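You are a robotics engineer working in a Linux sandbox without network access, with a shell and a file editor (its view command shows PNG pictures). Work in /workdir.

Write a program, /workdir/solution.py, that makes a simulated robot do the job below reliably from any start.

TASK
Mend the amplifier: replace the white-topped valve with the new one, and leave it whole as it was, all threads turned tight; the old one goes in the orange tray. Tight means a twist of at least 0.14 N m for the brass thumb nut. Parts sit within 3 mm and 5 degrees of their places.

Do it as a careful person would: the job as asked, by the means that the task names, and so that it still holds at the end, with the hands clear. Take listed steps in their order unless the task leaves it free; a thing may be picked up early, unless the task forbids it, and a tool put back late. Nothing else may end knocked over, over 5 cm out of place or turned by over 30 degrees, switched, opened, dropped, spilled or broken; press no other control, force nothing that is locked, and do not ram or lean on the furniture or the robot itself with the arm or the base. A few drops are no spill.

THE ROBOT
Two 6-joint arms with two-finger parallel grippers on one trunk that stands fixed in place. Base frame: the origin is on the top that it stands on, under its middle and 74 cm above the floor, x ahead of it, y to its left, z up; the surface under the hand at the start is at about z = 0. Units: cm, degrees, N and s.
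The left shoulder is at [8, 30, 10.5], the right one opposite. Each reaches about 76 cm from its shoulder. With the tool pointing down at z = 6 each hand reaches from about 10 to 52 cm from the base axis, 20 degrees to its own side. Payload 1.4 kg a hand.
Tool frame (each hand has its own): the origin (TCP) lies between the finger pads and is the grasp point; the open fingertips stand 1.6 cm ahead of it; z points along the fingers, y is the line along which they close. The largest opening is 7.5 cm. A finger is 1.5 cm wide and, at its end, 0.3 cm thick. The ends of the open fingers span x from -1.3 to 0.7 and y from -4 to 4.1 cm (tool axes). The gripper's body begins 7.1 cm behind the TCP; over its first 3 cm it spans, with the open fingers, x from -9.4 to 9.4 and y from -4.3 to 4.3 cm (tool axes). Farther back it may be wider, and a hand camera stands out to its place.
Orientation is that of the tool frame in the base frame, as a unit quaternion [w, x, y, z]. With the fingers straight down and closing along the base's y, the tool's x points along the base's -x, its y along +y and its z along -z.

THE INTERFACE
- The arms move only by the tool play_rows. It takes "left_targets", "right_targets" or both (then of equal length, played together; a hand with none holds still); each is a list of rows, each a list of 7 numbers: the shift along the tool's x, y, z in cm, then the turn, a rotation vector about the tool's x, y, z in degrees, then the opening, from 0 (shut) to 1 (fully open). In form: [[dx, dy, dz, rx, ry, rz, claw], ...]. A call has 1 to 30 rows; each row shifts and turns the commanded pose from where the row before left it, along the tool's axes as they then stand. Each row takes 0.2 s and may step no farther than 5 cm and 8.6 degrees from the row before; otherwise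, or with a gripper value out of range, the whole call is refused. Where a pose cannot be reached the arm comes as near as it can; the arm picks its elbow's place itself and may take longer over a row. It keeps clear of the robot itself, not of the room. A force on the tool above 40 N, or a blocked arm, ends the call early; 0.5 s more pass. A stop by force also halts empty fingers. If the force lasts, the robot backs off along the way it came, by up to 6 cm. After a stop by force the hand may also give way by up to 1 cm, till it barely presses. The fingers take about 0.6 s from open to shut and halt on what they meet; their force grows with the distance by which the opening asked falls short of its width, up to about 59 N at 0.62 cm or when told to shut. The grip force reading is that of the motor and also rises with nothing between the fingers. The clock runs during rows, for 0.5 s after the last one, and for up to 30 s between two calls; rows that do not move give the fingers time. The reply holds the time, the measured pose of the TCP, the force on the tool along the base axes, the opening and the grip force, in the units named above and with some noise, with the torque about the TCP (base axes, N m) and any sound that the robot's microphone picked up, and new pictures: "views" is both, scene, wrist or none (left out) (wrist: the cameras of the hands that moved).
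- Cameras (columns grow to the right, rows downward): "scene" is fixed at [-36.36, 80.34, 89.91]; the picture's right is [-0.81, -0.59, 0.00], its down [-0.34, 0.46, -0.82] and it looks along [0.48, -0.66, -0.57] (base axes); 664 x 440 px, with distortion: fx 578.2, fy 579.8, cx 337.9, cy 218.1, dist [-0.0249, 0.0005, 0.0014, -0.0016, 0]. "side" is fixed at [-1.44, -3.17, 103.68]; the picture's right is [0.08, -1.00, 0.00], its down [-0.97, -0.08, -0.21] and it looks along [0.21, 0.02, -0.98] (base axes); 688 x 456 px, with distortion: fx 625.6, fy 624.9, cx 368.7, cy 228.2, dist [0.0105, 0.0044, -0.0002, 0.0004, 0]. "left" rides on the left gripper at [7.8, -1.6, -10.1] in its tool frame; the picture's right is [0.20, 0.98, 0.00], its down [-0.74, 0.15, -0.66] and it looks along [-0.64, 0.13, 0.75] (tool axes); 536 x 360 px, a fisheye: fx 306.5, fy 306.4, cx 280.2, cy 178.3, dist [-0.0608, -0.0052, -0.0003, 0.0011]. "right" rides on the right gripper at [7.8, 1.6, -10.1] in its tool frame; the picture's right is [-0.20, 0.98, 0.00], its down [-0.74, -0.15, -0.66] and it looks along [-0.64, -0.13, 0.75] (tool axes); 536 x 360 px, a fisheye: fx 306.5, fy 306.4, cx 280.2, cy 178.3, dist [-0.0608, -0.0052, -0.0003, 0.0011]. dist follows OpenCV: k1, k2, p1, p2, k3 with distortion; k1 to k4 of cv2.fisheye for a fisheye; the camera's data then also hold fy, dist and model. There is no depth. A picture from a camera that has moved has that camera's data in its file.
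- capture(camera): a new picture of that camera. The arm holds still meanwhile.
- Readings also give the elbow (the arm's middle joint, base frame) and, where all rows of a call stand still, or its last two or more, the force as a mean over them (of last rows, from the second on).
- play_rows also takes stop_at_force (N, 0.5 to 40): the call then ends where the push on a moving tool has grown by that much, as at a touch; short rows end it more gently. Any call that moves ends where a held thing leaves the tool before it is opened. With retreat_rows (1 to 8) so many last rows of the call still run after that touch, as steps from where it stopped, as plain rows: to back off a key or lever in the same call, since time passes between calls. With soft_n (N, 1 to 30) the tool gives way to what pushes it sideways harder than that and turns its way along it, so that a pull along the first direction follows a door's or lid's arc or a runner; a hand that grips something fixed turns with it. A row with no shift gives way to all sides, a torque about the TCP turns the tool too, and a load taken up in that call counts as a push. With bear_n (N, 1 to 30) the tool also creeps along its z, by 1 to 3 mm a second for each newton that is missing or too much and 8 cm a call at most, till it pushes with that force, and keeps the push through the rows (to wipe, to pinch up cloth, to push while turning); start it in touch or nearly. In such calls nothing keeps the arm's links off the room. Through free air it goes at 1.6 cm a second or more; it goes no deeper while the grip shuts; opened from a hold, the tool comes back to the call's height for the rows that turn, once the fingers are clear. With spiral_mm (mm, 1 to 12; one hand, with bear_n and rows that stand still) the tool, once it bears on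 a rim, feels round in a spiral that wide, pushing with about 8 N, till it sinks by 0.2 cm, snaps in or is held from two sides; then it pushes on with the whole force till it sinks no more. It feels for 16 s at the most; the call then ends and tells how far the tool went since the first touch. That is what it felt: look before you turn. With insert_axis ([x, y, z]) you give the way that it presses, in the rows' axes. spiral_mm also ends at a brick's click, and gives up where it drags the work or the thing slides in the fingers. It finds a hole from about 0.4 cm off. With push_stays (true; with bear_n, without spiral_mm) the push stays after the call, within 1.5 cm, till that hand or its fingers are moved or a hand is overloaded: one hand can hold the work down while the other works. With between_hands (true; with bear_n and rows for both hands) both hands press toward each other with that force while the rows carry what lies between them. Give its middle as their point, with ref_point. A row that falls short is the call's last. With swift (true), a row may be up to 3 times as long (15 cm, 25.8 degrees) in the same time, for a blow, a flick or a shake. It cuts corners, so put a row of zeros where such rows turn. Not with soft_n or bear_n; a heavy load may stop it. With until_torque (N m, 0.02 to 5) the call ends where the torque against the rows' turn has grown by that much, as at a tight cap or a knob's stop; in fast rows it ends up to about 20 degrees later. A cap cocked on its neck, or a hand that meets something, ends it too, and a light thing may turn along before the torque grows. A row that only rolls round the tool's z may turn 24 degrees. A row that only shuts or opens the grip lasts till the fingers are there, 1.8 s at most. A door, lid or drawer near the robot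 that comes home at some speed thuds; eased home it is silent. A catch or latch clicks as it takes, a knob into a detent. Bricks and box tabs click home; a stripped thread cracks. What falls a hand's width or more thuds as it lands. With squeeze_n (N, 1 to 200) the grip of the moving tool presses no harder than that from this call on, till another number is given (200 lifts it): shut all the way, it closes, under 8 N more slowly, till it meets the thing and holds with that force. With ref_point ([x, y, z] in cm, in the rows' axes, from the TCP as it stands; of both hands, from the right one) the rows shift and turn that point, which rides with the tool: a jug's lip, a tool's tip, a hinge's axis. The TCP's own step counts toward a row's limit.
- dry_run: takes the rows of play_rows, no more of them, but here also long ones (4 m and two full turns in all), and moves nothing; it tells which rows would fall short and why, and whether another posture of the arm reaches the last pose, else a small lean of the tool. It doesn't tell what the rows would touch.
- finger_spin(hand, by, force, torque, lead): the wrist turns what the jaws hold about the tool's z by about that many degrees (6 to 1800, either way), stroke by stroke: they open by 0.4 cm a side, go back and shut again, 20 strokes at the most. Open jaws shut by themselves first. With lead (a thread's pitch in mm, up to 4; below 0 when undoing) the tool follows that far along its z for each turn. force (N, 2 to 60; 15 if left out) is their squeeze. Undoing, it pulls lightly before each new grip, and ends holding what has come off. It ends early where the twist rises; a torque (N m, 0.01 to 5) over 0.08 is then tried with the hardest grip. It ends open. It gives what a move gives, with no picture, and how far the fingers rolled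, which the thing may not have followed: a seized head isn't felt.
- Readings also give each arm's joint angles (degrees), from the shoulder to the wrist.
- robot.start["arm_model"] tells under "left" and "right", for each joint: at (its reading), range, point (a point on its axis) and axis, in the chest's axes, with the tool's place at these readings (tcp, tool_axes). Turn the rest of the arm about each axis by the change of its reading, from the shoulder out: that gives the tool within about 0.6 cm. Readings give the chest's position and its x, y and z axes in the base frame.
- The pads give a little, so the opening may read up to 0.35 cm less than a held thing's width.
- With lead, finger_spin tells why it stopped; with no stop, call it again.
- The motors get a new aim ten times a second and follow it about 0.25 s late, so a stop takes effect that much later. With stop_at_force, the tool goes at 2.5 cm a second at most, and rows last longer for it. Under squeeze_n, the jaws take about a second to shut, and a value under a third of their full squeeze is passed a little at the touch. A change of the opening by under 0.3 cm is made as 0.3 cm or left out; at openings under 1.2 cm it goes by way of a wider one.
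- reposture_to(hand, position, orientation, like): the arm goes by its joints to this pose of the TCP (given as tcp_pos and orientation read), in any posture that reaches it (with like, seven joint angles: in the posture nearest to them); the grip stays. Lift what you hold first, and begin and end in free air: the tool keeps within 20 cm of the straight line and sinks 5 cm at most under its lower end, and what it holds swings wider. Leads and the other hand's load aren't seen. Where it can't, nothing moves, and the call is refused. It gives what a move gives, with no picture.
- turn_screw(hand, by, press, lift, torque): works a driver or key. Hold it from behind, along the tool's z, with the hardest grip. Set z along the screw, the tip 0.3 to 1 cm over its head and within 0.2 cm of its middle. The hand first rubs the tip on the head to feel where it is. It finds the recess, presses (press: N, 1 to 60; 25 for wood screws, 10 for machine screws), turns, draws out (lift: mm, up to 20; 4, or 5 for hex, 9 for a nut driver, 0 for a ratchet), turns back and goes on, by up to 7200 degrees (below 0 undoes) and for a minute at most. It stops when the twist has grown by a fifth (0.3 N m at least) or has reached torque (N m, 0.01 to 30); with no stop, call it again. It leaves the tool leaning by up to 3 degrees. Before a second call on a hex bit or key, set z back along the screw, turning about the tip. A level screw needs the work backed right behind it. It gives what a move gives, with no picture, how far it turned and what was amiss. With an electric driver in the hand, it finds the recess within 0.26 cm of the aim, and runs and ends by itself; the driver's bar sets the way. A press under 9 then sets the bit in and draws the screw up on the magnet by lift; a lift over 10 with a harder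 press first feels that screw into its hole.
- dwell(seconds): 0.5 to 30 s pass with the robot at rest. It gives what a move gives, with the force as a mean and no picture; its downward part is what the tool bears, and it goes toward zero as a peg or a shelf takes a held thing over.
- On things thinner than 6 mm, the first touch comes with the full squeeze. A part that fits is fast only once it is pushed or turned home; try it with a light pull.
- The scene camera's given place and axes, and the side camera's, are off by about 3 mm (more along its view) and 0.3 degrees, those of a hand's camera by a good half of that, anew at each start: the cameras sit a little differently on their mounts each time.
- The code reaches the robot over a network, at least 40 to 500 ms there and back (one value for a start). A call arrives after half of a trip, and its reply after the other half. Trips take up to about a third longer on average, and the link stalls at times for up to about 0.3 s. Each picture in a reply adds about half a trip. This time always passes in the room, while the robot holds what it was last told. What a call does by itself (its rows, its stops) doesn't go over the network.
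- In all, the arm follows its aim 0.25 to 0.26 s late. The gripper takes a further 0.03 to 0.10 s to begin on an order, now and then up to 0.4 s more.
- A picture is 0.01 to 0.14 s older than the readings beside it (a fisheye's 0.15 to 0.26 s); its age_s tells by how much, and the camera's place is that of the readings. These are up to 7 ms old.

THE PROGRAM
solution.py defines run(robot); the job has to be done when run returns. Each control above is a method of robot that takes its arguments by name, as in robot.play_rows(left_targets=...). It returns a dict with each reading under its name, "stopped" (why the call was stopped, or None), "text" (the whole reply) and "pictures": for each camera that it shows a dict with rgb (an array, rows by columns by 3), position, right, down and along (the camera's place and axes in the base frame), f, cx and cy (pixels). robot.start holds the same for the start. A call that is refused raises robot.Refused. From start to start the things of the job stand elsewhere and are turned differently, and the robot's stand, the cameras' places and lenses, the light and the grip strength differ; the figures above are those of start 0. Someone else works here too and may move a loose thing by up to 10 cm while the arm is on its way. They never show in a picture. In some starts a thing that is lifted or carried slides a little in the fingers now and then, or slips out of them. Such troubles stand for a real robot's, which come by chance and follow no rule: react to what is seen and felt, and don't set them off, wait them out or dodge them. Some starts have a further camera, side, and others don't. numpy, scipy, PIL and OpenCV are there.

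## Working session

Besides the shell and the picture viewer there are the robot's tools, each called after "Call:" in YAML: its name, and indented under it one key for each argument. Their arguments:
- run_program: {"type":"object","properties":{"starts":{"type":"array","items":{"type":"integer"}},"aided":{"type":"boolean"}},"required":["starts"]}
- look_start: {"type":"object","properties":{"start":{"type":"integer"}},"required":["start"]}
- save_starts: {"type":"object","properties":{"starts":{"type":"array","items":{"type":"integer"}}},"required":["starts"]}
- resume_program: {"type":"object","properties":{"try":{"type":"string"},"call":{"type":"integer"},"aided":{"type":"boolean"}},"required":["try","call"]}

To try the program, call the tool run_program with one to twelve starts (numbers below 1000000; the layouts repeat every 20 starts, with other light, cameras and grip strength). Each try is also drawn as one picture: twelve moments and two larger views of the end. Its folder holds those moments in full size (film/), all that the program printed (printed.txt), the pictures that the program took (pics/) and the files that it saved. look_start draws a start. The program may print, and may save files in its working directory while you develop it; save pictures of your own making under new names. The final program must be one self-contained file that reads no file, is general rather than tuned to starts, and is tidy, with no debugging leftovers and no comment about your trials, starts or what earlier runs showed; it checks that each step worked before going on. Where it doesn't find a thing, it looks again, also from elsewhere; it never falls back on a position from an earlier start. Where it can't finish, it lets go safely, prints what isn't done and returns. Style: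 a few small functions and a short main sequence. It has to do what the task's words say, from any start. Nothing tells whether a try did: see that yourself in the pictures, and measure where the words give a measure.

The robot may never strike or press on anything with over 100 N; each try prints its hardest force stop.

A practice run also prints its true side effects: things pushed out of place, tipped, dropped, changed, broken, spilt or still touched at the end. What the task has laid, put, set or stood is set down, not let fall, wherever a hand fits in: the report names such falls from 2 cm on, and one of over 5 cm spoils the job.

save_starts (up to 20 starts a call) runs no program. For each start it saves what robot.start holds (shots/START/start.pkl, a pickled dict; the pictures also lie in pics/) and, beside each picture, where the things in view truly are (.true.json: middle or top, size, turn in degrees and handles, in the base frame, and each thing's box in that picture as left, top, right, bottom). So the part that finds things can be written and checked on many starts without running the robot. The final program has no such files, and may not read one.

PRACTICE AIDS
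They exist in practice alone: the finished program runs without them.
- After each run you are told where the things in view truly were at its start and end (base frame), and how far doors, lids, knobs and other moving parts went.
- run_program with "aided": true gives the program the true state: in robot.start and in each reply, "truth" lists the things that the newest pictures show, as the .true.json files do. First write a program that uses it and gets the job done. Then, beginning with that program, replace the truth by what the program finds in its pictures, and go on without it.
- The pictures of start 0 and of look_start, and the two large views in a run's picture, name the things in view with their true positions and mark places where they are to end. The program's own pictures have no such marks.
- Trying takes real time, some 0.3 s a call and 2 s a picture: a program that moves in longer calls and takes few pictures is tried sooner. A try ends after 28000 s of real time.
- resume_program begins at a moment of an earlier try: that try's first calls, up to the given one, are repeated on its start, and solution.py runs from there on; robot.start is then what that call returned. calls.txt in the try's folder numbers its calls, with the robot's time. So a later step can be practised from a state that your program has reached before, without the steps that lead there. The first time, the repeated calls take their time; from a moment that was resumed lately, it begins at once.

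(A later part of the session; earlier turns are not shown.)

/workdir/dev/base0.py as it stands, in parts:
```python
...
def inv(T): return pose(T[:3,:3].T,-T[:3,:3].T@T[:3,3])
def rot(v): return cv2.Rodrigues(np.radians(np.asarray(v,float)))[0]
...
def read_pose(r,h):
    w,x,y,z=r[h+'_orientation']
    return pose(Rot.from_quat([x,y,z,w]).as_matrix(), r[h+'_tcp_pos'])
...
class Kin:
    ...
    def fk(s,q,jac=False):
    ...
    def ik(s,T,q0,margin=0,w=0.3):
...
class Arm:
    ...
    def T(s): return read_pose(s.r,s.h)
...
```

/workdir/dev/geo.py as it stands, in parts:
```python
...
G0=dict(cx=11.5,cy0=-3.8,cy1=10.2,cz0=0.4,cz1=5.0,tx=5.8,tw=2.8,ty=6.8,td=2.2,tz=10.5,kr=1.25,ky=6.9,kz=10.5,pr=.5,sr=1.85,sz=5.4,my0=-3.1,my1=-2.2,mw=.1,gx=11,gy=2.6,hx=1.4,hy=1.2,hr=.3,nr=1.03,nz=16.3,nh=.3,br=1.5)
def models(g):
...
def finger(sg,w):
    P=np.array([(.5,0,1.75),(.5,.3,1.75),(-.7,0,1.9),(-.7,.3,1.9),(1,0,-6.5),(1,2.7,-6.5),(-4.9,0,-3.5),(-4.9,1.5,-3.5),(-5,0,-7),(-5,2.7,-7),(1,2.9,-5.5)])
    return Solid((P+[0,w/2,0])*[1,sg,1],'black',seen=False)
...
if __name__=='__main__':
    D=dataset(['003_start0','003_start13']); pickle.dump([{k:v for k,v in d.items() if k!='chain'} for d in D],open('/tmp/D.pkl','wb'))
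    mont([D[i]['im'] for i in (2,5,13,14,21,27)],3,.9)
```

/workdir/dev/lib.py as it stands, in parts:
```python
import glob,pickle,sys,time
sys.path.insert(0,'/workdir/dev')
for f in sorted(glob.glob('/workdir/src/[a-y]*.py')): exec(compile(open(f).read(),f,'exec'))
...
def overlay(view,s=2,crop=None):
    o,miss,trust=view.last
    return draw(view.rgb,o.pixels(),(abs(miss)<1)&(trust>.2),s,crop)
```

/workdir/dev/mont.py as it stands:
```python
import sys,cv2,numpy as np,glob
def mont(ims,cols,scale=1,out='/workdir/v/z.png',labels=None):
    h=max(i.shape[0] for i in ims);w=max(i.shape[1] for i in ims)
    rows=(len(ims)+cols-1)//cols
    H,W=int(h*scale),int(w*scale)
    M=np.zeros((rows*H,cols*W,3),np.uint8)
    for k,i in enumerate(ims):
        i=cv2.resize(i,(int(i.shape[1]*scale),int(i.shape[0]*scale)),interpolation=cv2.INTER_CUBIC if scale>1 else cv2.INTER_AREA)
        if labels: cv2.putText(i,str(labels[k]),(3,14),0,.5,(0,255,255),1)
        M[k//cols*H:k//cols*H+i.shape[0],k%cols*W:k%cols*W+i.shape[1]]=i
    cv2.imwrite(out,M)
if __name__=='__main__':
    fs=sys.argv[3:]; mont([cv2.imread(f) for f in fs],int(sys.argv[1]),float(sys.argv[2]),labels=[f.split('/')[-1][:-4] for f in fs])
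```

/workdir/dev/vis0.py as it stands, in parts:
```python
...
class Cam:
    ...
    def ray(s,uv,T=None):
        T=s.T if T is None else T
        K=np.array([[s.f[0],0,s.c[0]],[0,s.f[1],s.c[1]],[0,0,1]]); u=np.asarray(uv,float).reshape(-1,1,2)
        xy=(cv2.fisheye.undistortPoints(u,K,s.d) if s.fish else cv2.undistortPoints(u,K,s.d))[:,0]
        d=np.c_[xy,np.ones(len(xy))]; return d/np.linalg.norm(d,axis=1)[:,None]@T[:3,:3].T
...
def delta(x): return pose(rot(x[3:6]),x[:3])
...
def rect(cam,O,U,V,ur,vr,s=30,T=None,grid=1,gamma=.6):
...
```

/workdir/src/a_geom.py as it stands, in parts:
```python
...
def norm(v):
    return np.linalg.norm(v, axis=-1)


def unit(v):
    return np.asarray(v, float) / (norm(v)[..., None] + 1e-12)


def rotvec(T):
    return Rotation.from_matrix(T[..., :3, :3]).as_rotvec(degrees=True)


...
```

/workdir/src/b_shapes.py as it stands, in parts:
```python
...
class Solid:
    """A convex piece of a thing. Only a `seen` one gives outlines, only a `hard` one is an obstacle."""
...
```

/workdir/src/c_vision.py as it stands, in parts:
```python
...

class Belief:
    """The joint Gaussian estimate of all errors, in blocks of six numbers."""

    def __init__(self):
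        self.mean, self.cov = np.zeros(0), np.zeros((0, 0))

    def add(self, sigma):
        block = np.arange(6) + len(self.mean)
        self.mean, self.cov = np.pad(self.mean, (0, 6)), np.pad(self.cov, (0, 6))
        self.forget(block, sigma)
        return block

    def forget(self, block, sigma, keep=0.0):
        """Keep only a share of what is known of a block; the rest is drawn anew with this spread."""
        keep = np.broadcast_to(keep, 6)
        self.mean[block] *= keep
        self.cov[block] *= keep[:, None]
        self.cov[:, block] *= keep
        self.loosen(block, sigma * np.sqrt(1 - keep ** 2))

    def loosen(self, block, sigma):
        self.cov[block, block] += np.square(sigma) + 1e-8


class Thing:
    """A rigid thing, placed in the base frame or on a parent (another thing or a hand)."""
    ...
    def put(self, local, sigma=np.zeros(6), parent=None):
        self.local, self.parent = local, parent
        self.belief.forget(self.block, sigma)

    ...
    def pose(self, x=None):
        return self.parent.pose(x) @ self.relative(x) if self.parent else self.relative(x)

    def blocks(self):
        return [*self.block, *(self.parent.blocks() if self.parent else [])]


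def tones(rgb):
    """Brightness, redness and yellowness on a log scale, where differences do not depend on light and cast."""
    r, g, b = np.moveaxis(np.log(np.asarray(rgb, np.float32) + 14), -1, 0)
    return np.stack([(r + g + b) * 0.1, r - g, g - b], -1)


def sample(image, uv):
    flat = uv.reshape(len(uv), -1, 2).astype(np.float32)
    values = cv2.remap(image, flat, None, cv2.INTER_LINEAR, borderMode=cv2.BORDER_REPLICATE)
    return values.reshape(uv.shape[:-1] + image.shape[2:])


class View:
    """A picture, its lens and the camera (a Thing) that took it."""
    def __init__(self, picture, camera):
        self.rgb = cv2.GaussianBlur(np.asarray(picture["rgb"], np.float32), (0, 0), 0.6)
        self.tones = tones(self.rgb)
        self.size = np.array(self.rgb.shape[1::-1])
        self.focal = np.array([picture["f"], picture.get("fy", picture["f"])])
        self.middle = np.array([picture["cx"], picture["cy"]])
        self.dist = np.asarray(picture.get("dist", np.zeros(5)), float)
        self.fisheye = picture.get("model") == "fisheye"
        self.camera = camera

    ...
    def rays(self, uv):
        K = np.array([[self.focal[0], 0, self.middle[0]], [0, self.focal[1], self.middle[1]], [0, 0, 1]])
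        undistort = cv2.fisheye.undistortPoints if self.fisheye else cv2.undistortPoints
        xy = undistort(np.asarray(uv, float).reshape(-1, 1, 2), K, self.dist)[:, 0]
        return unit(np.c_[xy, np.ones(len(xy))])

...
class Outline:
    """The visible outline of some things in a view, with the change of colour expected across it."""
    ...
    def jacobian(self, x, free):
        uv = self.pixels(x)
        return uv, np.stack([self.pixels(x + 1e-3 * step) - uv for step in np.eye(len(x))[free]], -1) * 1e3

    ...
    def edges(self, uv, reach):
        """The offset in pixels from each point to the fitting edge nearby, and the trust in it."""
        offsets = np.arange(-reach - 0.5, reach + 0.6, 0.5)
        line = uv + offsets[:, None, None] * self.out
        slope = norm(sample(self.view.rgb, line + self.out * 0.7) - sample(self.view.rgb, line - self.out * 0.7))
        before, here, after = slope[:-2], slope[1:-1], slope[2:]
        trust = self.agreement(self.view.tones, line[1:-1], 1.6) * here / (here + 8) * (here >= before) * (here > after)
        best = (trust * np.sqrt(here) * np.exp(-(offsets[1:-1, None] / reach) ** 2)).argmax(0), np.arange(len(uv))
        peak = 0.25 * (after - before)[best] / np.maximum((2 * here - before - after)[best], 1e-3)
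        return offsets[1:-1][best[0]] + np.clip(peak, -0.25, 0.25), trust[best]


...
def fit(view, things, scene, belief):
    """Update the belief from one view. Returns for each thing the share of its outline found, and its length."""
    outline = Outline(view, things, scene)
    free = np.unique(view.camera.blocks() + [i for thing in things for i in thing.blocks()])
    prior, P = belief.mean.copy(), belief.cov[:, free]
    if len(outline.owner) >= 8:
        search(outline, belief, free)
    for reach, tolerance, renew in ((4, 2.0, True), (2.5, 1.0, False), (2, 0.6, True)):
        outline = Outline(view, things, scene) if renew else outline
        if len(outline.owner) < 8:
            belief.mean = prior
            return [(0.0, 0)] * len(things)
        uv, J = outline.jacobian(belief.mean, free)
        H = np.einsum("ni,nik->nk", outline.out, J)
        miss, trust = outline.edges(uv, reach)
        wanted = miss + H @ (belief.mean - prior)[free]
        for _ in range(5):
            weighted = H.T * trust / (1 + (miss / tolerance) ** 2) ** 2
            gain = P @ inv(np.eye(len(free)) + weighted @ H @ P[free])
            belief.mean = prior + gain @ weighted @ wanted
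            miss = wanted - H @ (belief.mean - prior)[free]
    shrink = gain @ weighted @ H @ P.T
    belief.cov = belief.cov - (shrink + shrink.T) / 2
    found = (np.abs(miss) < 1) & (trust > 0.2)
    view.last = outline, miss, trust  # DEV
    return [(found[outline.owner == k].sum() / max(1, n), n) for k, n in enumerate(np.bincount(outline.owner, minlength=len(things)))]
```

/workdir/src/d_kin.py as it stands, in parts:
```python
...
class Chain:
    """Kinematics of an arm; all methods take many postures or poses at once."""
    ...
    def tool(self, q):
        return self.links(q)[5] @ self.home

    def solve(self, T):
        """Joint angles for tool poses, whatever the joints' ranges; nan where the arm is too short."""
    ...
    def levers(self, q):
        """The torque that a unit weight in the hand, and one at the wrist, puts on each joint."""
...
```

View /workdir/v/z.png

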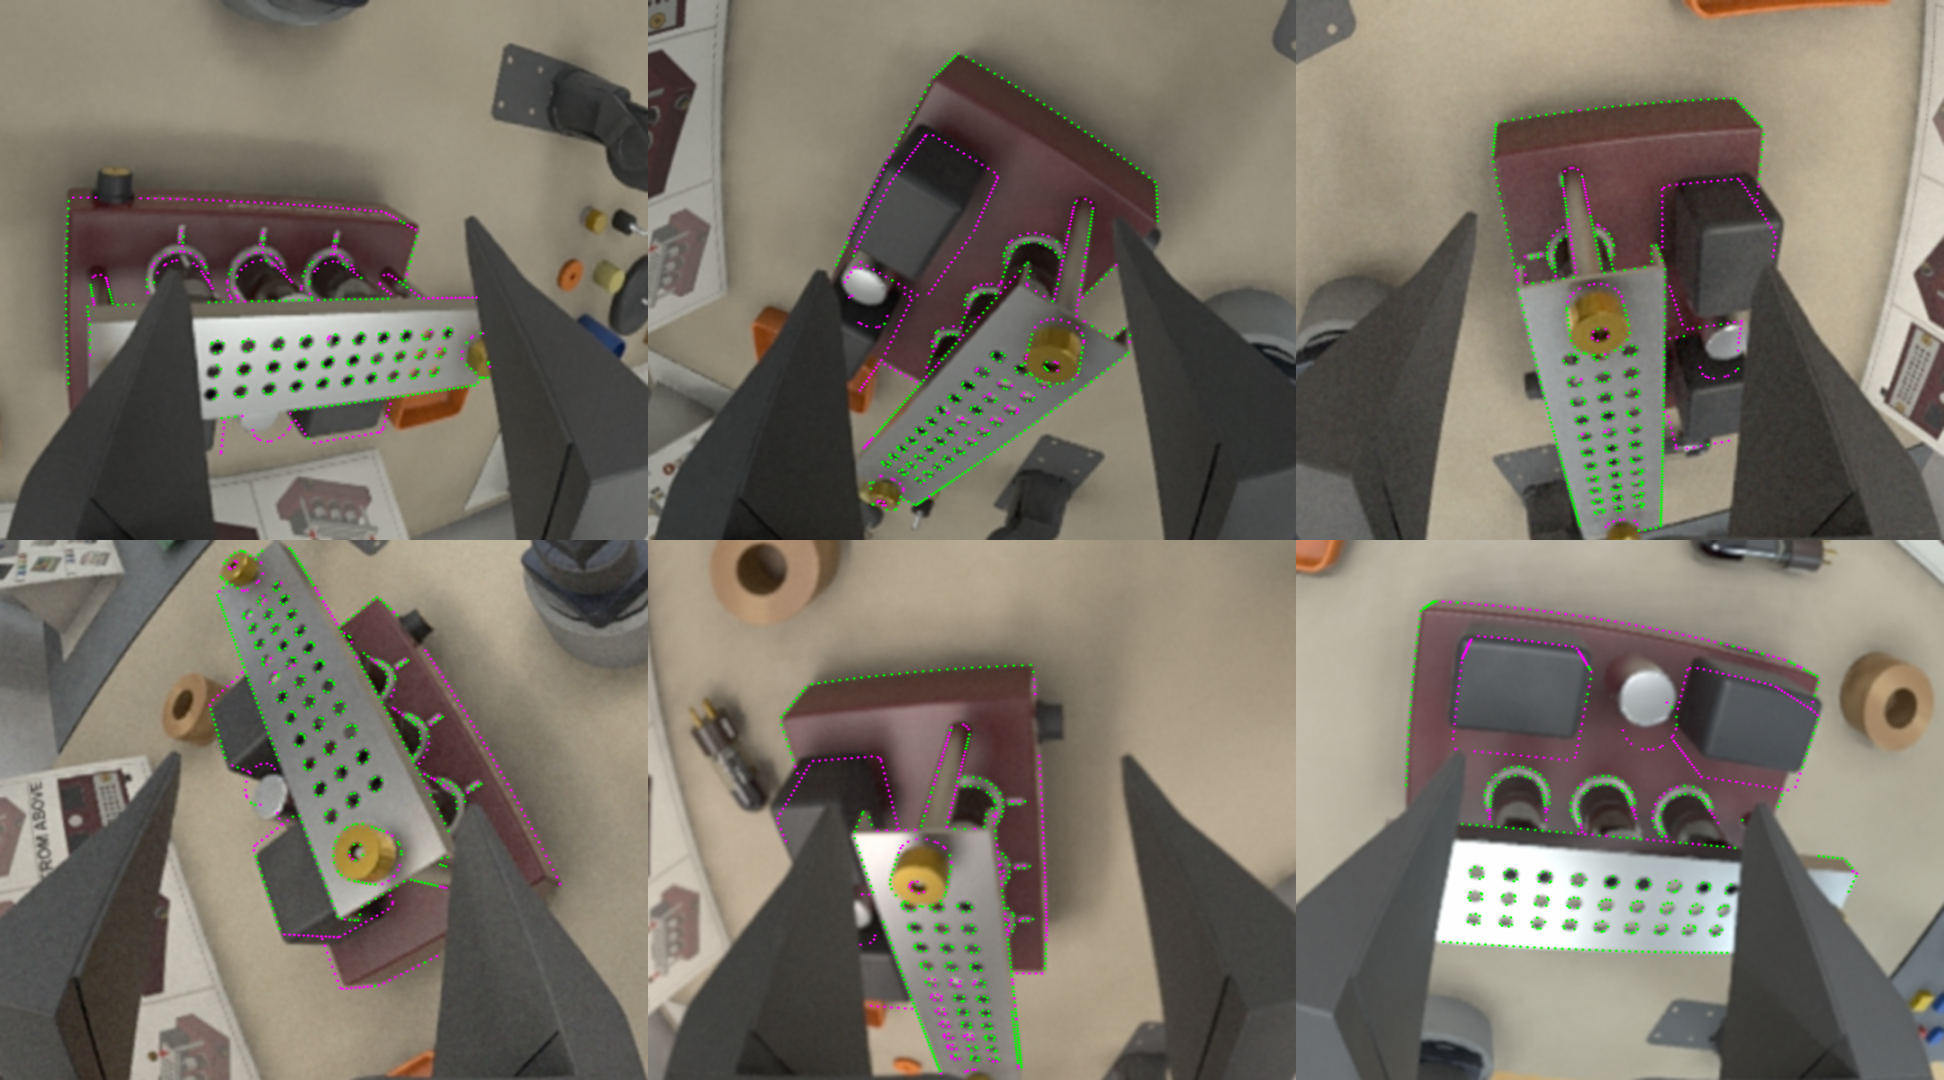

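```bash
cd /workdir/dev; sed -i 's/self.points, self.out, self.owner, self.colour = points\[keep\], out\[keep\], owner\[keep\], inside\[keep\]/self.points, self.out, self.owner, self.solid = points[keep], out[keep], owner[keep], solid[keep]/' ../src/c_vision.py
cat > ba.py <<'E'
from lib import *
def support(s,n): return (s.ends.reshape(-1,3)@n.T).max(0)
def bundle(items,models,g,names,reaches=(8,6,4,3,2,2,2)):
    """items: dict(view,things,scene,kinds,b); models(g)->dict kind->solids. Adjusts g and each item's belief mean."""
    for reach in reaches:
        M=models(g); Mp=[models({**g,k:g[k]+.01}) for k in names]
        A=np.eye(len(names))*5; r=np.zeros(len(names)); back=[]; tot=[]
        for it in items:
            b=it['b']
            for t,k in it['kinds']: t.solids=M[k]
            kind={t:k for t,k in it['kinds']}
            v=it['view']; o=Outline(v,it['things'],it['scene'])
            free=np.unique(v.camera.blocks()+[i for t in it['things'] for i in t.blocks()])
            uv,J=o.jacobian(b.mean,free); H=np.einsum('ni,nik->nk',o.out,J); miss,trust=o.edges(uv,reach)
            r0=v.rays(uv); r1=v.rays(uv+o.out); n=unit(np.cross(r0,v.rays(uv+o.out[:,::-1]*[1,-1]))); sc=np.sum(n*r1,1); n*=np.sign(sc)[:,None]
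            Hg=np.zeros((len(uv),len(names)))
            for k,t in enumerate(it['things']):
                C=inv(t.pose())@v.camera.pose()
                for si,s in enumerate(t.solids):
                    m=(o.solid==s)&(o.owner==k)
                    if not m.any(): continue
                    nn=n[m]@C[:3,:3].T; px=1/(abs(sc[m])*norm(o.points[m]-C[:3,3]))
                    for j in range(len(names)): Hg[m,j]=(support(Mp[j][kind[t]][si],nn)-support(s,nn))*100*px
            w=trust/(1+(miss/(reach/3))**2)**2; Pi=inv(b.cov[np.ix_(free,free)])
            Hxx=(H.T*w)@H+Pi; Hxg=(H.T*w)@Hg; rx=(H.T*w)@miss-Pi@b.mean[free]
            A+=(Hg.T*w)@Hg-Hxg.T@np.linalg.solve(Hxx,Hxg); r+=(Hg.T*w)@miss-Hxg.T@np.linalg.solve(Hxx,rx); back.append((b,free,Hxx,Hxg,rx)); tot.append(np.mean((abs(miss)<.7)&(trust>.2)))
        d=np.linalg.solve(A,r)
        for k,x in zip(names,d): g[k]+=x
        for b,free,Hxx,Hxg,rx in back: b.mean[free]+=np.linalg.solve(Hxx,rx-Hxg@d)
    print('inl %.2f'%np.mean(tot),{k:round(float(g[k]),3) for k in names})
E
cat > /tmp/a.py <<'E'
import sys; sys.path.insert(0,'/workdir/dev')
from geo import *
from ba import bundle
D=pickle.load(open('/tmp/D.pkl','rb')); items=[]
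for d in D:
    b=Belief(); amp=Thing('a',[],b); amp.put(np.eye(4)); guard=Thing('g',[],b); guard.put(np.eye(4),[.04,.04,0,0,0,.2]); cam=Thing('c',[],b); cam.put(d['C'],np.ones(6))
    hand=Thing('hand',[finger(-1,7.5),finger(1,7.5),Solid(box((-9.4,1),(-6,6),(-9.3,-6.6)),'black',seen=False)],b); hand.put(inv(d['M']),parent=cam)
    items.append(dict(b=b,view=View(d['pic'],cam),things=[amp,guard],scene=[amp,guard,hand],kinds=[(amp,0),(guard,1)]))
g=dict(G0,ty=7.3,td=2.0,tz=9.6,kz=9.6,ky=7.3,sz=5.3)
bundle(items,models,g,[k for k in g if k not in('gx',)],(10,8,6,6,4,4,3,3,2,2,2))
for d,it in zip(D,items): d['C']=it['view'].camera.pose()
pickle.dump(D,open('/tmp/D2.pkl','wb'))
ims=[]
for i in (2,5,13,14,21,27):
    it=items[i]; fit(it['view'],it['things'],it['scene'],it['b']); ims.append(overlay(it['view'],3,(170,40,390,250)))
mont(ims,3,.9)
E
python3 /tmp/a.py
```

```text
inl 0.77 {'cx': 11.428, 'cy0': -3.736, 'cy1': 10.133, 'cz0': 0.513, 'cz1': 5.001, 'tx': 5.995, 'tw': 2.912, 'ty': 7.482, 'td': 2.13, 'tz': 9.936, 'kr': 1.305, 'ky': 7.65, 'kz': 9.148, 'pr': 0.58, 'sr': 1.776, 'sz': 5.415, 'my0': -2.969, 'my1': -2.065, 'mw': 0.173, 'gy': 2.611, 'hx': 1.4, 'hy': 1.201, 'hr': 0.309, 'nr': 1.04, 'nz': 16.243, 'nh': 0.326, 'br': 1.455}
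```

```bash
cd /workdir/dev; python3 - <<'E'
p='../src/c_vision.py'; s=open(p).read()
s=s.replace('''        self.tones = tones(self.rgb)
''','''        self.tones = tones(self.rgb)
        self.light = cv2.GaussianBlur((np.asarray(picture["rgb"], np.float32) / 255) ** GAMMA, (0, 0), 0.6)
''')
s=s.replace("slope = norm(sample(self.view.rgb, line + self.out * 0.7) - sample(self.view.rgb, line - self.out * 0.7))","slope = norm(sample(self.view.light, line + self.out * 0.7) - sample(self.view.light, line - self.out * 0.7))")
s=s.replace("here / (here + 8)","here / (here + 0.012)").replace("trust * np.sqrt(here) *","trust * here ** 0.3 *")
s=s.replace("class Belief:","GAMMA = 2.2\n\n\nclass Belief:")
open(p,'w').write(s)
E
python3 /tmp/a.py; sed -i 's/^GAMMA = 2.2/GAMMA = 1.6/' ../src/c_vision.py;  python3 /tmp/a.py; sed -i 's/^GAMMA = 1.6/GAMMA = 2.2/' ../src/c_vision.py
```

```text
inl 0.77 {'cx': 11.454, 'cy0': -3.756, 'cy1': 10.168, 'cz0': 0.492, 'cz1': 4.993, 'tx': 5.998, 'tw': 2.937, 'ty': 7.499, 'td': 2.148, 'tz': 9.933, 'kr': 1.278, 'ky': 7.671, 'kz': 9.131, 'pr': 0.593, 'sr': 1.76, 'sz': 5.386, 'my0': -2.95, 'my1': -2.096, 'mw': 0.152, 'gy': 2.6, 'hx': 1.401, 'hy': 1.201, 'hr': 0.337, 'nr': 1.058, 'nz': 16.258, 'nh': 0.341, 'br': 1.493}
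inl 0.79 {'cx': 11.441, 'cy0': -3.749, 'cy1': 10.15, 'cz0': 0.5, 'cz1': 4.999, 'tx': 5.996, 'tw': 2.925, 'ty': 7.492, 'td': 2.14, 'tz': 9.933, 'kr': 1.29, 'ky': 7.663, 'kz': 9.136, 'pr': 0.587, 'sr': 1.769, 'sz': 5.398, 'my0': -2.963, 'my1': -2.084, 'mw': 0.162, 'gy': 2.604, 'hx': 1.4, 'hy': 1.201, 'hr': 0.325, 'nr': 1.051, 'nz': 16.251, 'nh': 0.334, 'br': 1.477}
```

```bash
cd /workdir/dev; sed -i 's/^GAMMA = 2.2/GAMMA = 2.0/' ../src/c_vision.py
cat > /tmp/b.py <<'E'
import sys; sys.path.insert(0,'/workdir/dev')
from lib import *
from scipy.optimize import least_squares
D=pickle.load(open('/tmp/D2.pkl','rb'))
for run in ('003_start0','003_start13'):
  st=pickle.load(open(f"/workdir/shots/{run.split('start')[1]}/start.pkl",'rb'))
  for h in ('right','left'):
    ch=Chain(st,h); ds=[d for d in D if d['run']==run and d['h']==h]
    print(run,h); pq=np.array([0,-10,80,80,90,0])
    for d in ds:
        T=d['A']@d['C']@inv(d['M']); e=ch.solve(T)-d['q']
        print(e,'%5.2f'%e[1:4].sum(),ch.levers(d['q'])[1:5].round(),np.sign(d['q']-pq).astype(int)); pq=d['q']
E
python3 /tmp/b.py
```

```text
003_start0 right
[ 2.59  0.74 -1.03 -0.2  -0.08  4.57] -0.49 [26. 26.  1. -4.] [ 1  1  1  1  1 -1]
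[ 3.72  3.02 -2.34  2.93  0.07  8.41]  3.61 [17. 26.  1. -6.] [ 1 -1  1  1  1  1]
[ 3.87 -2.2   1.2  -4.4   1.38  4.6 ] -5.41 [22. 26.  2.  3.] [-1  1 -1  1 -1  1]
[ 2.76 -1.82  1.6  -2.95  0.86  3.28] -3.18 [26. 26.  2. -0.] [ 1  1 -1 -1  1 -1]
[ 2.14 -3.22  2.23 -4.79  0.91  3.3 ] -5.79 [22. 26.  1.  4.] [-1 -1  1 -1 -1  1]
[ 4.13 -1.43  0.64 -1.98  0.68  4.74] -2.77 [18. 26.  2. -1.] [ 1 -1 -1  1  1 -1]
[ 1.36 -4.88  1.75 -3.73  0.37  3.51] -6.85 [14. 25. -0.  6.] [-1 -1  1 -1 -1  1]
[ 4.25  1.   -0.92  0.61  0.3   6.59]  0.70 [17. 26.  1. -4.] [ 1  1 -1 -1  1 -1]
003_start0 left
[-1.28 -0.25  0.71  0.25 -1.82 -0.04]  0.71 [27. 27.  2.  5.] [ 1  1  1 -1 -1  1]
[-0.41  0.24  1.13  0.53 -2.59  1.56]  1.90 [19. 25.  0. -6.] [ 1 -1  1  1  1 -1]
[-0.54 -0.28  0.88 -0.25 -1.66  0.51]  0.35 [24. 26.  2.  3.] [-1  1 -1  1 -1  1]
[-0.37 -0.39  1.    0.05 -1.9   0.84]  0.66 [27. 26.  2. -0.] [ 1  1 -1  1  1 -1]
[-1.   -0.02  0.46  0.56 -1.96 -0.5 ]  1.00 [23. 27.  2.  4.] [-1 -1  1 -1 -1  1]
[-0.17 -0.36  1.   -0.21 -1.96  1.07]  0.43 [19. 26.  2. -1.] [ 1 -1 -1  1  1 -1]
[-1.21  0.26 -0.06  0.83 -2.03 -0.99]  1.03 [14. 26.  1.  6.] [-1 -1  1 -1 -1  1]
[-0.43 -0.13  1.34 -0.09 -2.37  1.02]  1.12 [19. 25. -0. -4.] [ 1  1 -1  1  1 -1]
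003_start13 right
[-0.67 -0.68  0.32  0.9   0.4   2.53]  0.54 [28. 27.  2.  5.] [ 1  1  1 -1 -1  1]
[ 0.05 -0.03  0.37  0.8  -0.01  3.49]  1.14 [20. 26.  2. -5.] [ 1 -1  1  1  1 -1]
[-0.08  0.    0.41  0.48  0.17  3.35]  0.89 [22. 25. -1. -5.] [ 1  1  1  1 -1  1]
[ 0.17  0.27 -0.52  1.02  0.41  2.94]  0.77 [29. 26.  2. -1.] [-1  1 -1  1 -1 -1]
[-0.44 -0.38  0.25  0.67  0.37  2.63]  0.54 [27. 25. -1.  4.] [-1 -1  1 -1 -1  1]
[-0.7  -0.08 -0.01  0.52 -0.08  2.61]  0.43 [22. 26.  2. -0.] [ 1 -1 -1  1  1 -1]
[-0.1  -0.12  0.36  0.66  0.21  3.2 ]  0.90 [18. 25.  0. -5.] [ 1 -1  1 -1  1  1]
[-0.6  -0.3   0.2   0.43  0.2   2.25]  0.33 [24. 24. -2.  4.] [-1  1 -1  1 -1  1]
003_start13 left
[ 0.58  1.02 -0.74  0.05  1.49 -1.47]  0.33 [34. 27.  2. -4.] [ 1  1 -1 -1  1 -1]
[ 0.72  0.01  0.49 -0.07  1.97 -1.65]  0.43 [30. 26.  2.  5.] [-1 -1  1  1 -1  1]
[ 0.33 -0.03  0.46 -0.25  2.11 -1.56]  0.19 [30. 26.  2.  3.] [ 1  1 -1  1  1 -1]
[ 1.12  0.97 -1.04  0.36  1.79 -0.94]  0.29 [35. 26.  3. -0.] [ 1  1 -1  1  1 -1]
[ 1.22 -0.67  0.97 -0.53  2.03 -0.97] -0.23 [32. 26.  1.  4.] [-1 -1  1 -1 -1  1]
[ 0.55  0.7  -0.51 -0.16  1.63 -1.23]  0.02 [28. 26.  2. -0.] [ 1 -1 -1  1  1 -1]
[ 0.34  0.95 -0.85 -0.    1.61 -1.58]  0.09 [26. 25. -0. -5.] [ 1 -1  1 -1  1  1]
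[ 0.81 -0.77  1.19 -0.9   1.88 -1.32] -0.47 [30. 23. -2.  4.] [-1  1 -1  1 -1  1]
```

```bash
cd /workdir/dev; cat > /tmp/b.py <<'E'
import sys; sys.path.insert(0,'/workdir/dev')
from lib import *
from scipy.optimize import least_squares
D=pickle.load(open('/tmp/D2.pkl','rb'))
for name,sig in dict(j=[0,0,0,0],bt=[2,0,0,0],tt=[0,0,2,0],br=[2,2,0,0],tr=[0,0,2,2]).items():
 print(name)
 for run in ('003_start0','003_start13'):
  st=pickle.load(open(f"/workdir/shots/{run.split('start')[1]}/start.pkl",'rb'))
  for h in ('right','left'):
    ch=Chain(st,h); ds=[d for d in D if d['run']==run and d['h']==h]
    S=np.r_[[3]*6,np.repeat(sig,3)]; S[12:]=np.maximum(S[12:],.15)
    def f(z):
        x=z*S; out=[]
        for d in ds:
            T=d['A']@d['C']@inv(d['M']); E=inv(T)@pose(x[6:9],x[9:12])@ch.tool(d['q']+x[:6])@d['M']@pose(x[12:15],x[15:18])@inv(d['M'])
            out+=[*E[:3,3]/.1,*rotvec(E)/.2]
        return np.r_[out,z]
    S=S.astype(float); S[12:]=np.maximum(S[12:],.15)
    r=least_squares(f,np.zeros(18)); e=r.fun[:-18].reshape(-1,6)
    print('  ',(np.sqrt((e**2).mean(0))*np.repeat([.1,.2],3)),(r.x*S)[S>0])
E
python3 /tmp/b.py
```

```text
j
   [0.34 0.36 0.21 0.8  0.72 0.52] [ 2.12 -1.5   1.28 -3.38  0.41  2.02 -0.04  0.2  -0.12 -0.18  0.81  0.72]
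   [0.13 0.07 0.1  0.24 0.19 0.25] [-0.89 -0.34  1.08 -0.22 -2.18  0.16 -0.09  0.12  0.03 -0.16 -0.04 -0.01]
   [0.08 0.08 0.07 0.11 0.14 0.19] [-0.35 -0.35  0.66  0.11  0.16  2.67 -0.05  0.13 -0.09 -0.05  0.08  0.09]
   [0.06 0.06 0.07 0.22 0.13 0.21] [ 0.72  0.19 -0.15  0.09  1.76 -1.45  0.25 -0.03  0.19 -0.13 -0.   -0.07]
bt
   [0.05 0.05 0.06 0.2  0.16 0.16] [-0.54 -0.19 -0.33 -3.03  0.05  0.06 -1.67  0.22 -0.08  0.16 -0.11  0.02 -0.19  0.09  0.03]
   [0.1  0.07 0.11 0.2  0.2  0.23] [-1.19  0.01  0.31  0.23 -2.21 -0.07 -0.22  0.03 -0.17 -0.1   0.07  0.08 -0.16  0.05  0.07]
   [0.09 0.07 0.06 0.11 0.13 0.19] [-0.37 -0.5   1.24 -0.32  0.17  2.66  0.04  0.04  0.19 -0.03  0.14 -0.1  -0.06  0.08  0.09]
   [0.05 0.05 0.07 0.19 0.12 0.2 ] [ 0.4  -0.45  0.65 -0.02  1.73 -1.71  0.04 -0.38 -0.1   0.24  0.07  0.08 -0.15  0.08  0.01]
tt
   [0.34 0.36 0.2  0.8  0.73 0.52] [ 2.12 -1.49  1.39 -3.5   0.4   2.03 -0.04  0.22 -0.18 -0.17  0.82  0.72]
   [0.13 0.07 0.1  0.24 0.19 0.25] [-0.89 -0.34  1.07 -0.21 -2.18  0.14 -0.1   0.12  0.04 -0.15 -0.03 -0.02]
   [0.08 0.07 0.07 0.11 0.14 0.19] [-0.34 -0.35  0.75  0.02  0.16  2.69 -0.06  0.14 -0.13 -0.04  0.09  0.09]
   [0.06 0.06 0.06 0.22 0.13 0.21] [ 0.7   0.18 -0.31  0.26  1.75 -1.41  0.28 -0.04  0.27 -0.13 -0.04 -0.03]
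br
   [0.02 0.05 0.04 0.17 0.14 0.11] [ 0.22 -0.41 -0.32 -3.21 -0.23  0.37 -1.22 -0.04 -0.29 -0.58 -0.14 -0.55  0.12 -0.1  -0.   -0.08  0.1   0.05]
   [0.06 0.03 0.05 0.16 0.1  0.14] [-0.62 -0.2   0.06  0.3  -2.88  0.58  0.37  0.48 -0.71  0.8  -0.6   0.14 -0.03  0.1   0.04 -0.09  0.03  0.03]
   [0.05 0.05 0.06 0.1  0.11 0.2 ] [-0.14 -0.19  0.61  0.09 -0.19  2.99  0.21 -0.3  -0.17 -0.31 -0.4   0.02 -0.09  0.1  -0.04 -0.08  0.09  0.11]
   [0.04 0.04 0.06 0.14 0.12 0.2 ] [ 0.33 -0.58  0.4  -0.02  1.48 -1.58  0.   -0.09 -0.29  0.47  0.02 -0.16  0.26  0.07  0.09 -0.08  0.09  0.01]
tr
   [0.32 0.34 0.2  0.8  0.72 0.54] [ 2.33 -1.51  1.47 -3.64  0.57  1.53  0.06  0.18 -0.21 -0.24  0.68  1.47]
   [0.13 0.07 0.1  0.24 0.18 0.25] [-0.88 -0.34  1.07 -0.2  -2.18  0.12 -0.11  0.12  0.04 -0.19 -0.01 -0.05]
   [0.08 0.07 0.08 0.1  0.14 0.19] [-0.33 -0.35  0.76  0.01  0.17  1.89  0.11  0.13 -0.14 -0.05 -0.41  0.73]
   [0.06 0.06 0.06 0.22 0.12 0.21] [ 0.7   0.18 -0.31  0.26  1.76 -1.03  0.36 -0.04  0.27 -0.16 -0.3   0.25]
```

```bash
cd /workdir/dev
cat > /tmp/b.py <<'E'
import sys; sys.path.insert(0,'/workdir/dev')
from vis0 import *
for s,pts in ((0,[(424,308),(485,215),(548,115),(566,20),(510,50)]),(1,[(240,350),(140,205),(45,55)])):
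    c=Cam(pickle.load(open(f'/workdir/shots/{s}/start.pkl','rb'))['pictures']['scene'])
    d=c.ray(pts); print(c.T[:3,3]+d*(-c.T[1,3]/d[:,1])[:,None])
L=pickle.load(open(f'/workdir/runs/002_start0/log.pkl','rb'))
rs=[r for n,k,r,h,c in L if 'right' in r['pictures']]
st=pickle.load(open(f'/workdir/shots/0/start.pkl','rb')); K=Kin(st,'right'); r=rs[0]
cam=Cam(r['pictures']['right']); T=read_pose(r,'right'); M=inv(T)@cam.T
q=K.ik(T,np.array(r['right_joint angles'])[J])[0]
C=delta([-1.22,-.04,-.29,-.58,-.14,-.55])@K.fk(q+[0.22,-0.41,-0.32,-3.21,-0.23,0.37])@M@delta([.12,-.1,0,-.08,.1,.05])
u=rot([0,0,-8])
mont([rect(cam,(19.4,-23.1,1.5),u[:,0],-u[:,1],(-6,6),(-2.5,2.5),80,C,.5)],1)
E
python3 /tmp/b.py
```

```text
[[  0.41   0.     7.3 ]
 [ -8.85   0.    34.11]
 [-15.59   0.    54.46]
 [-15.24   0.    68.04]
 [ -8.35   0.    62.57]]
[[  0.53   0.     7.17]
 [-10.15   0.    36.39]
 [-16.     0.    54.01]]
```

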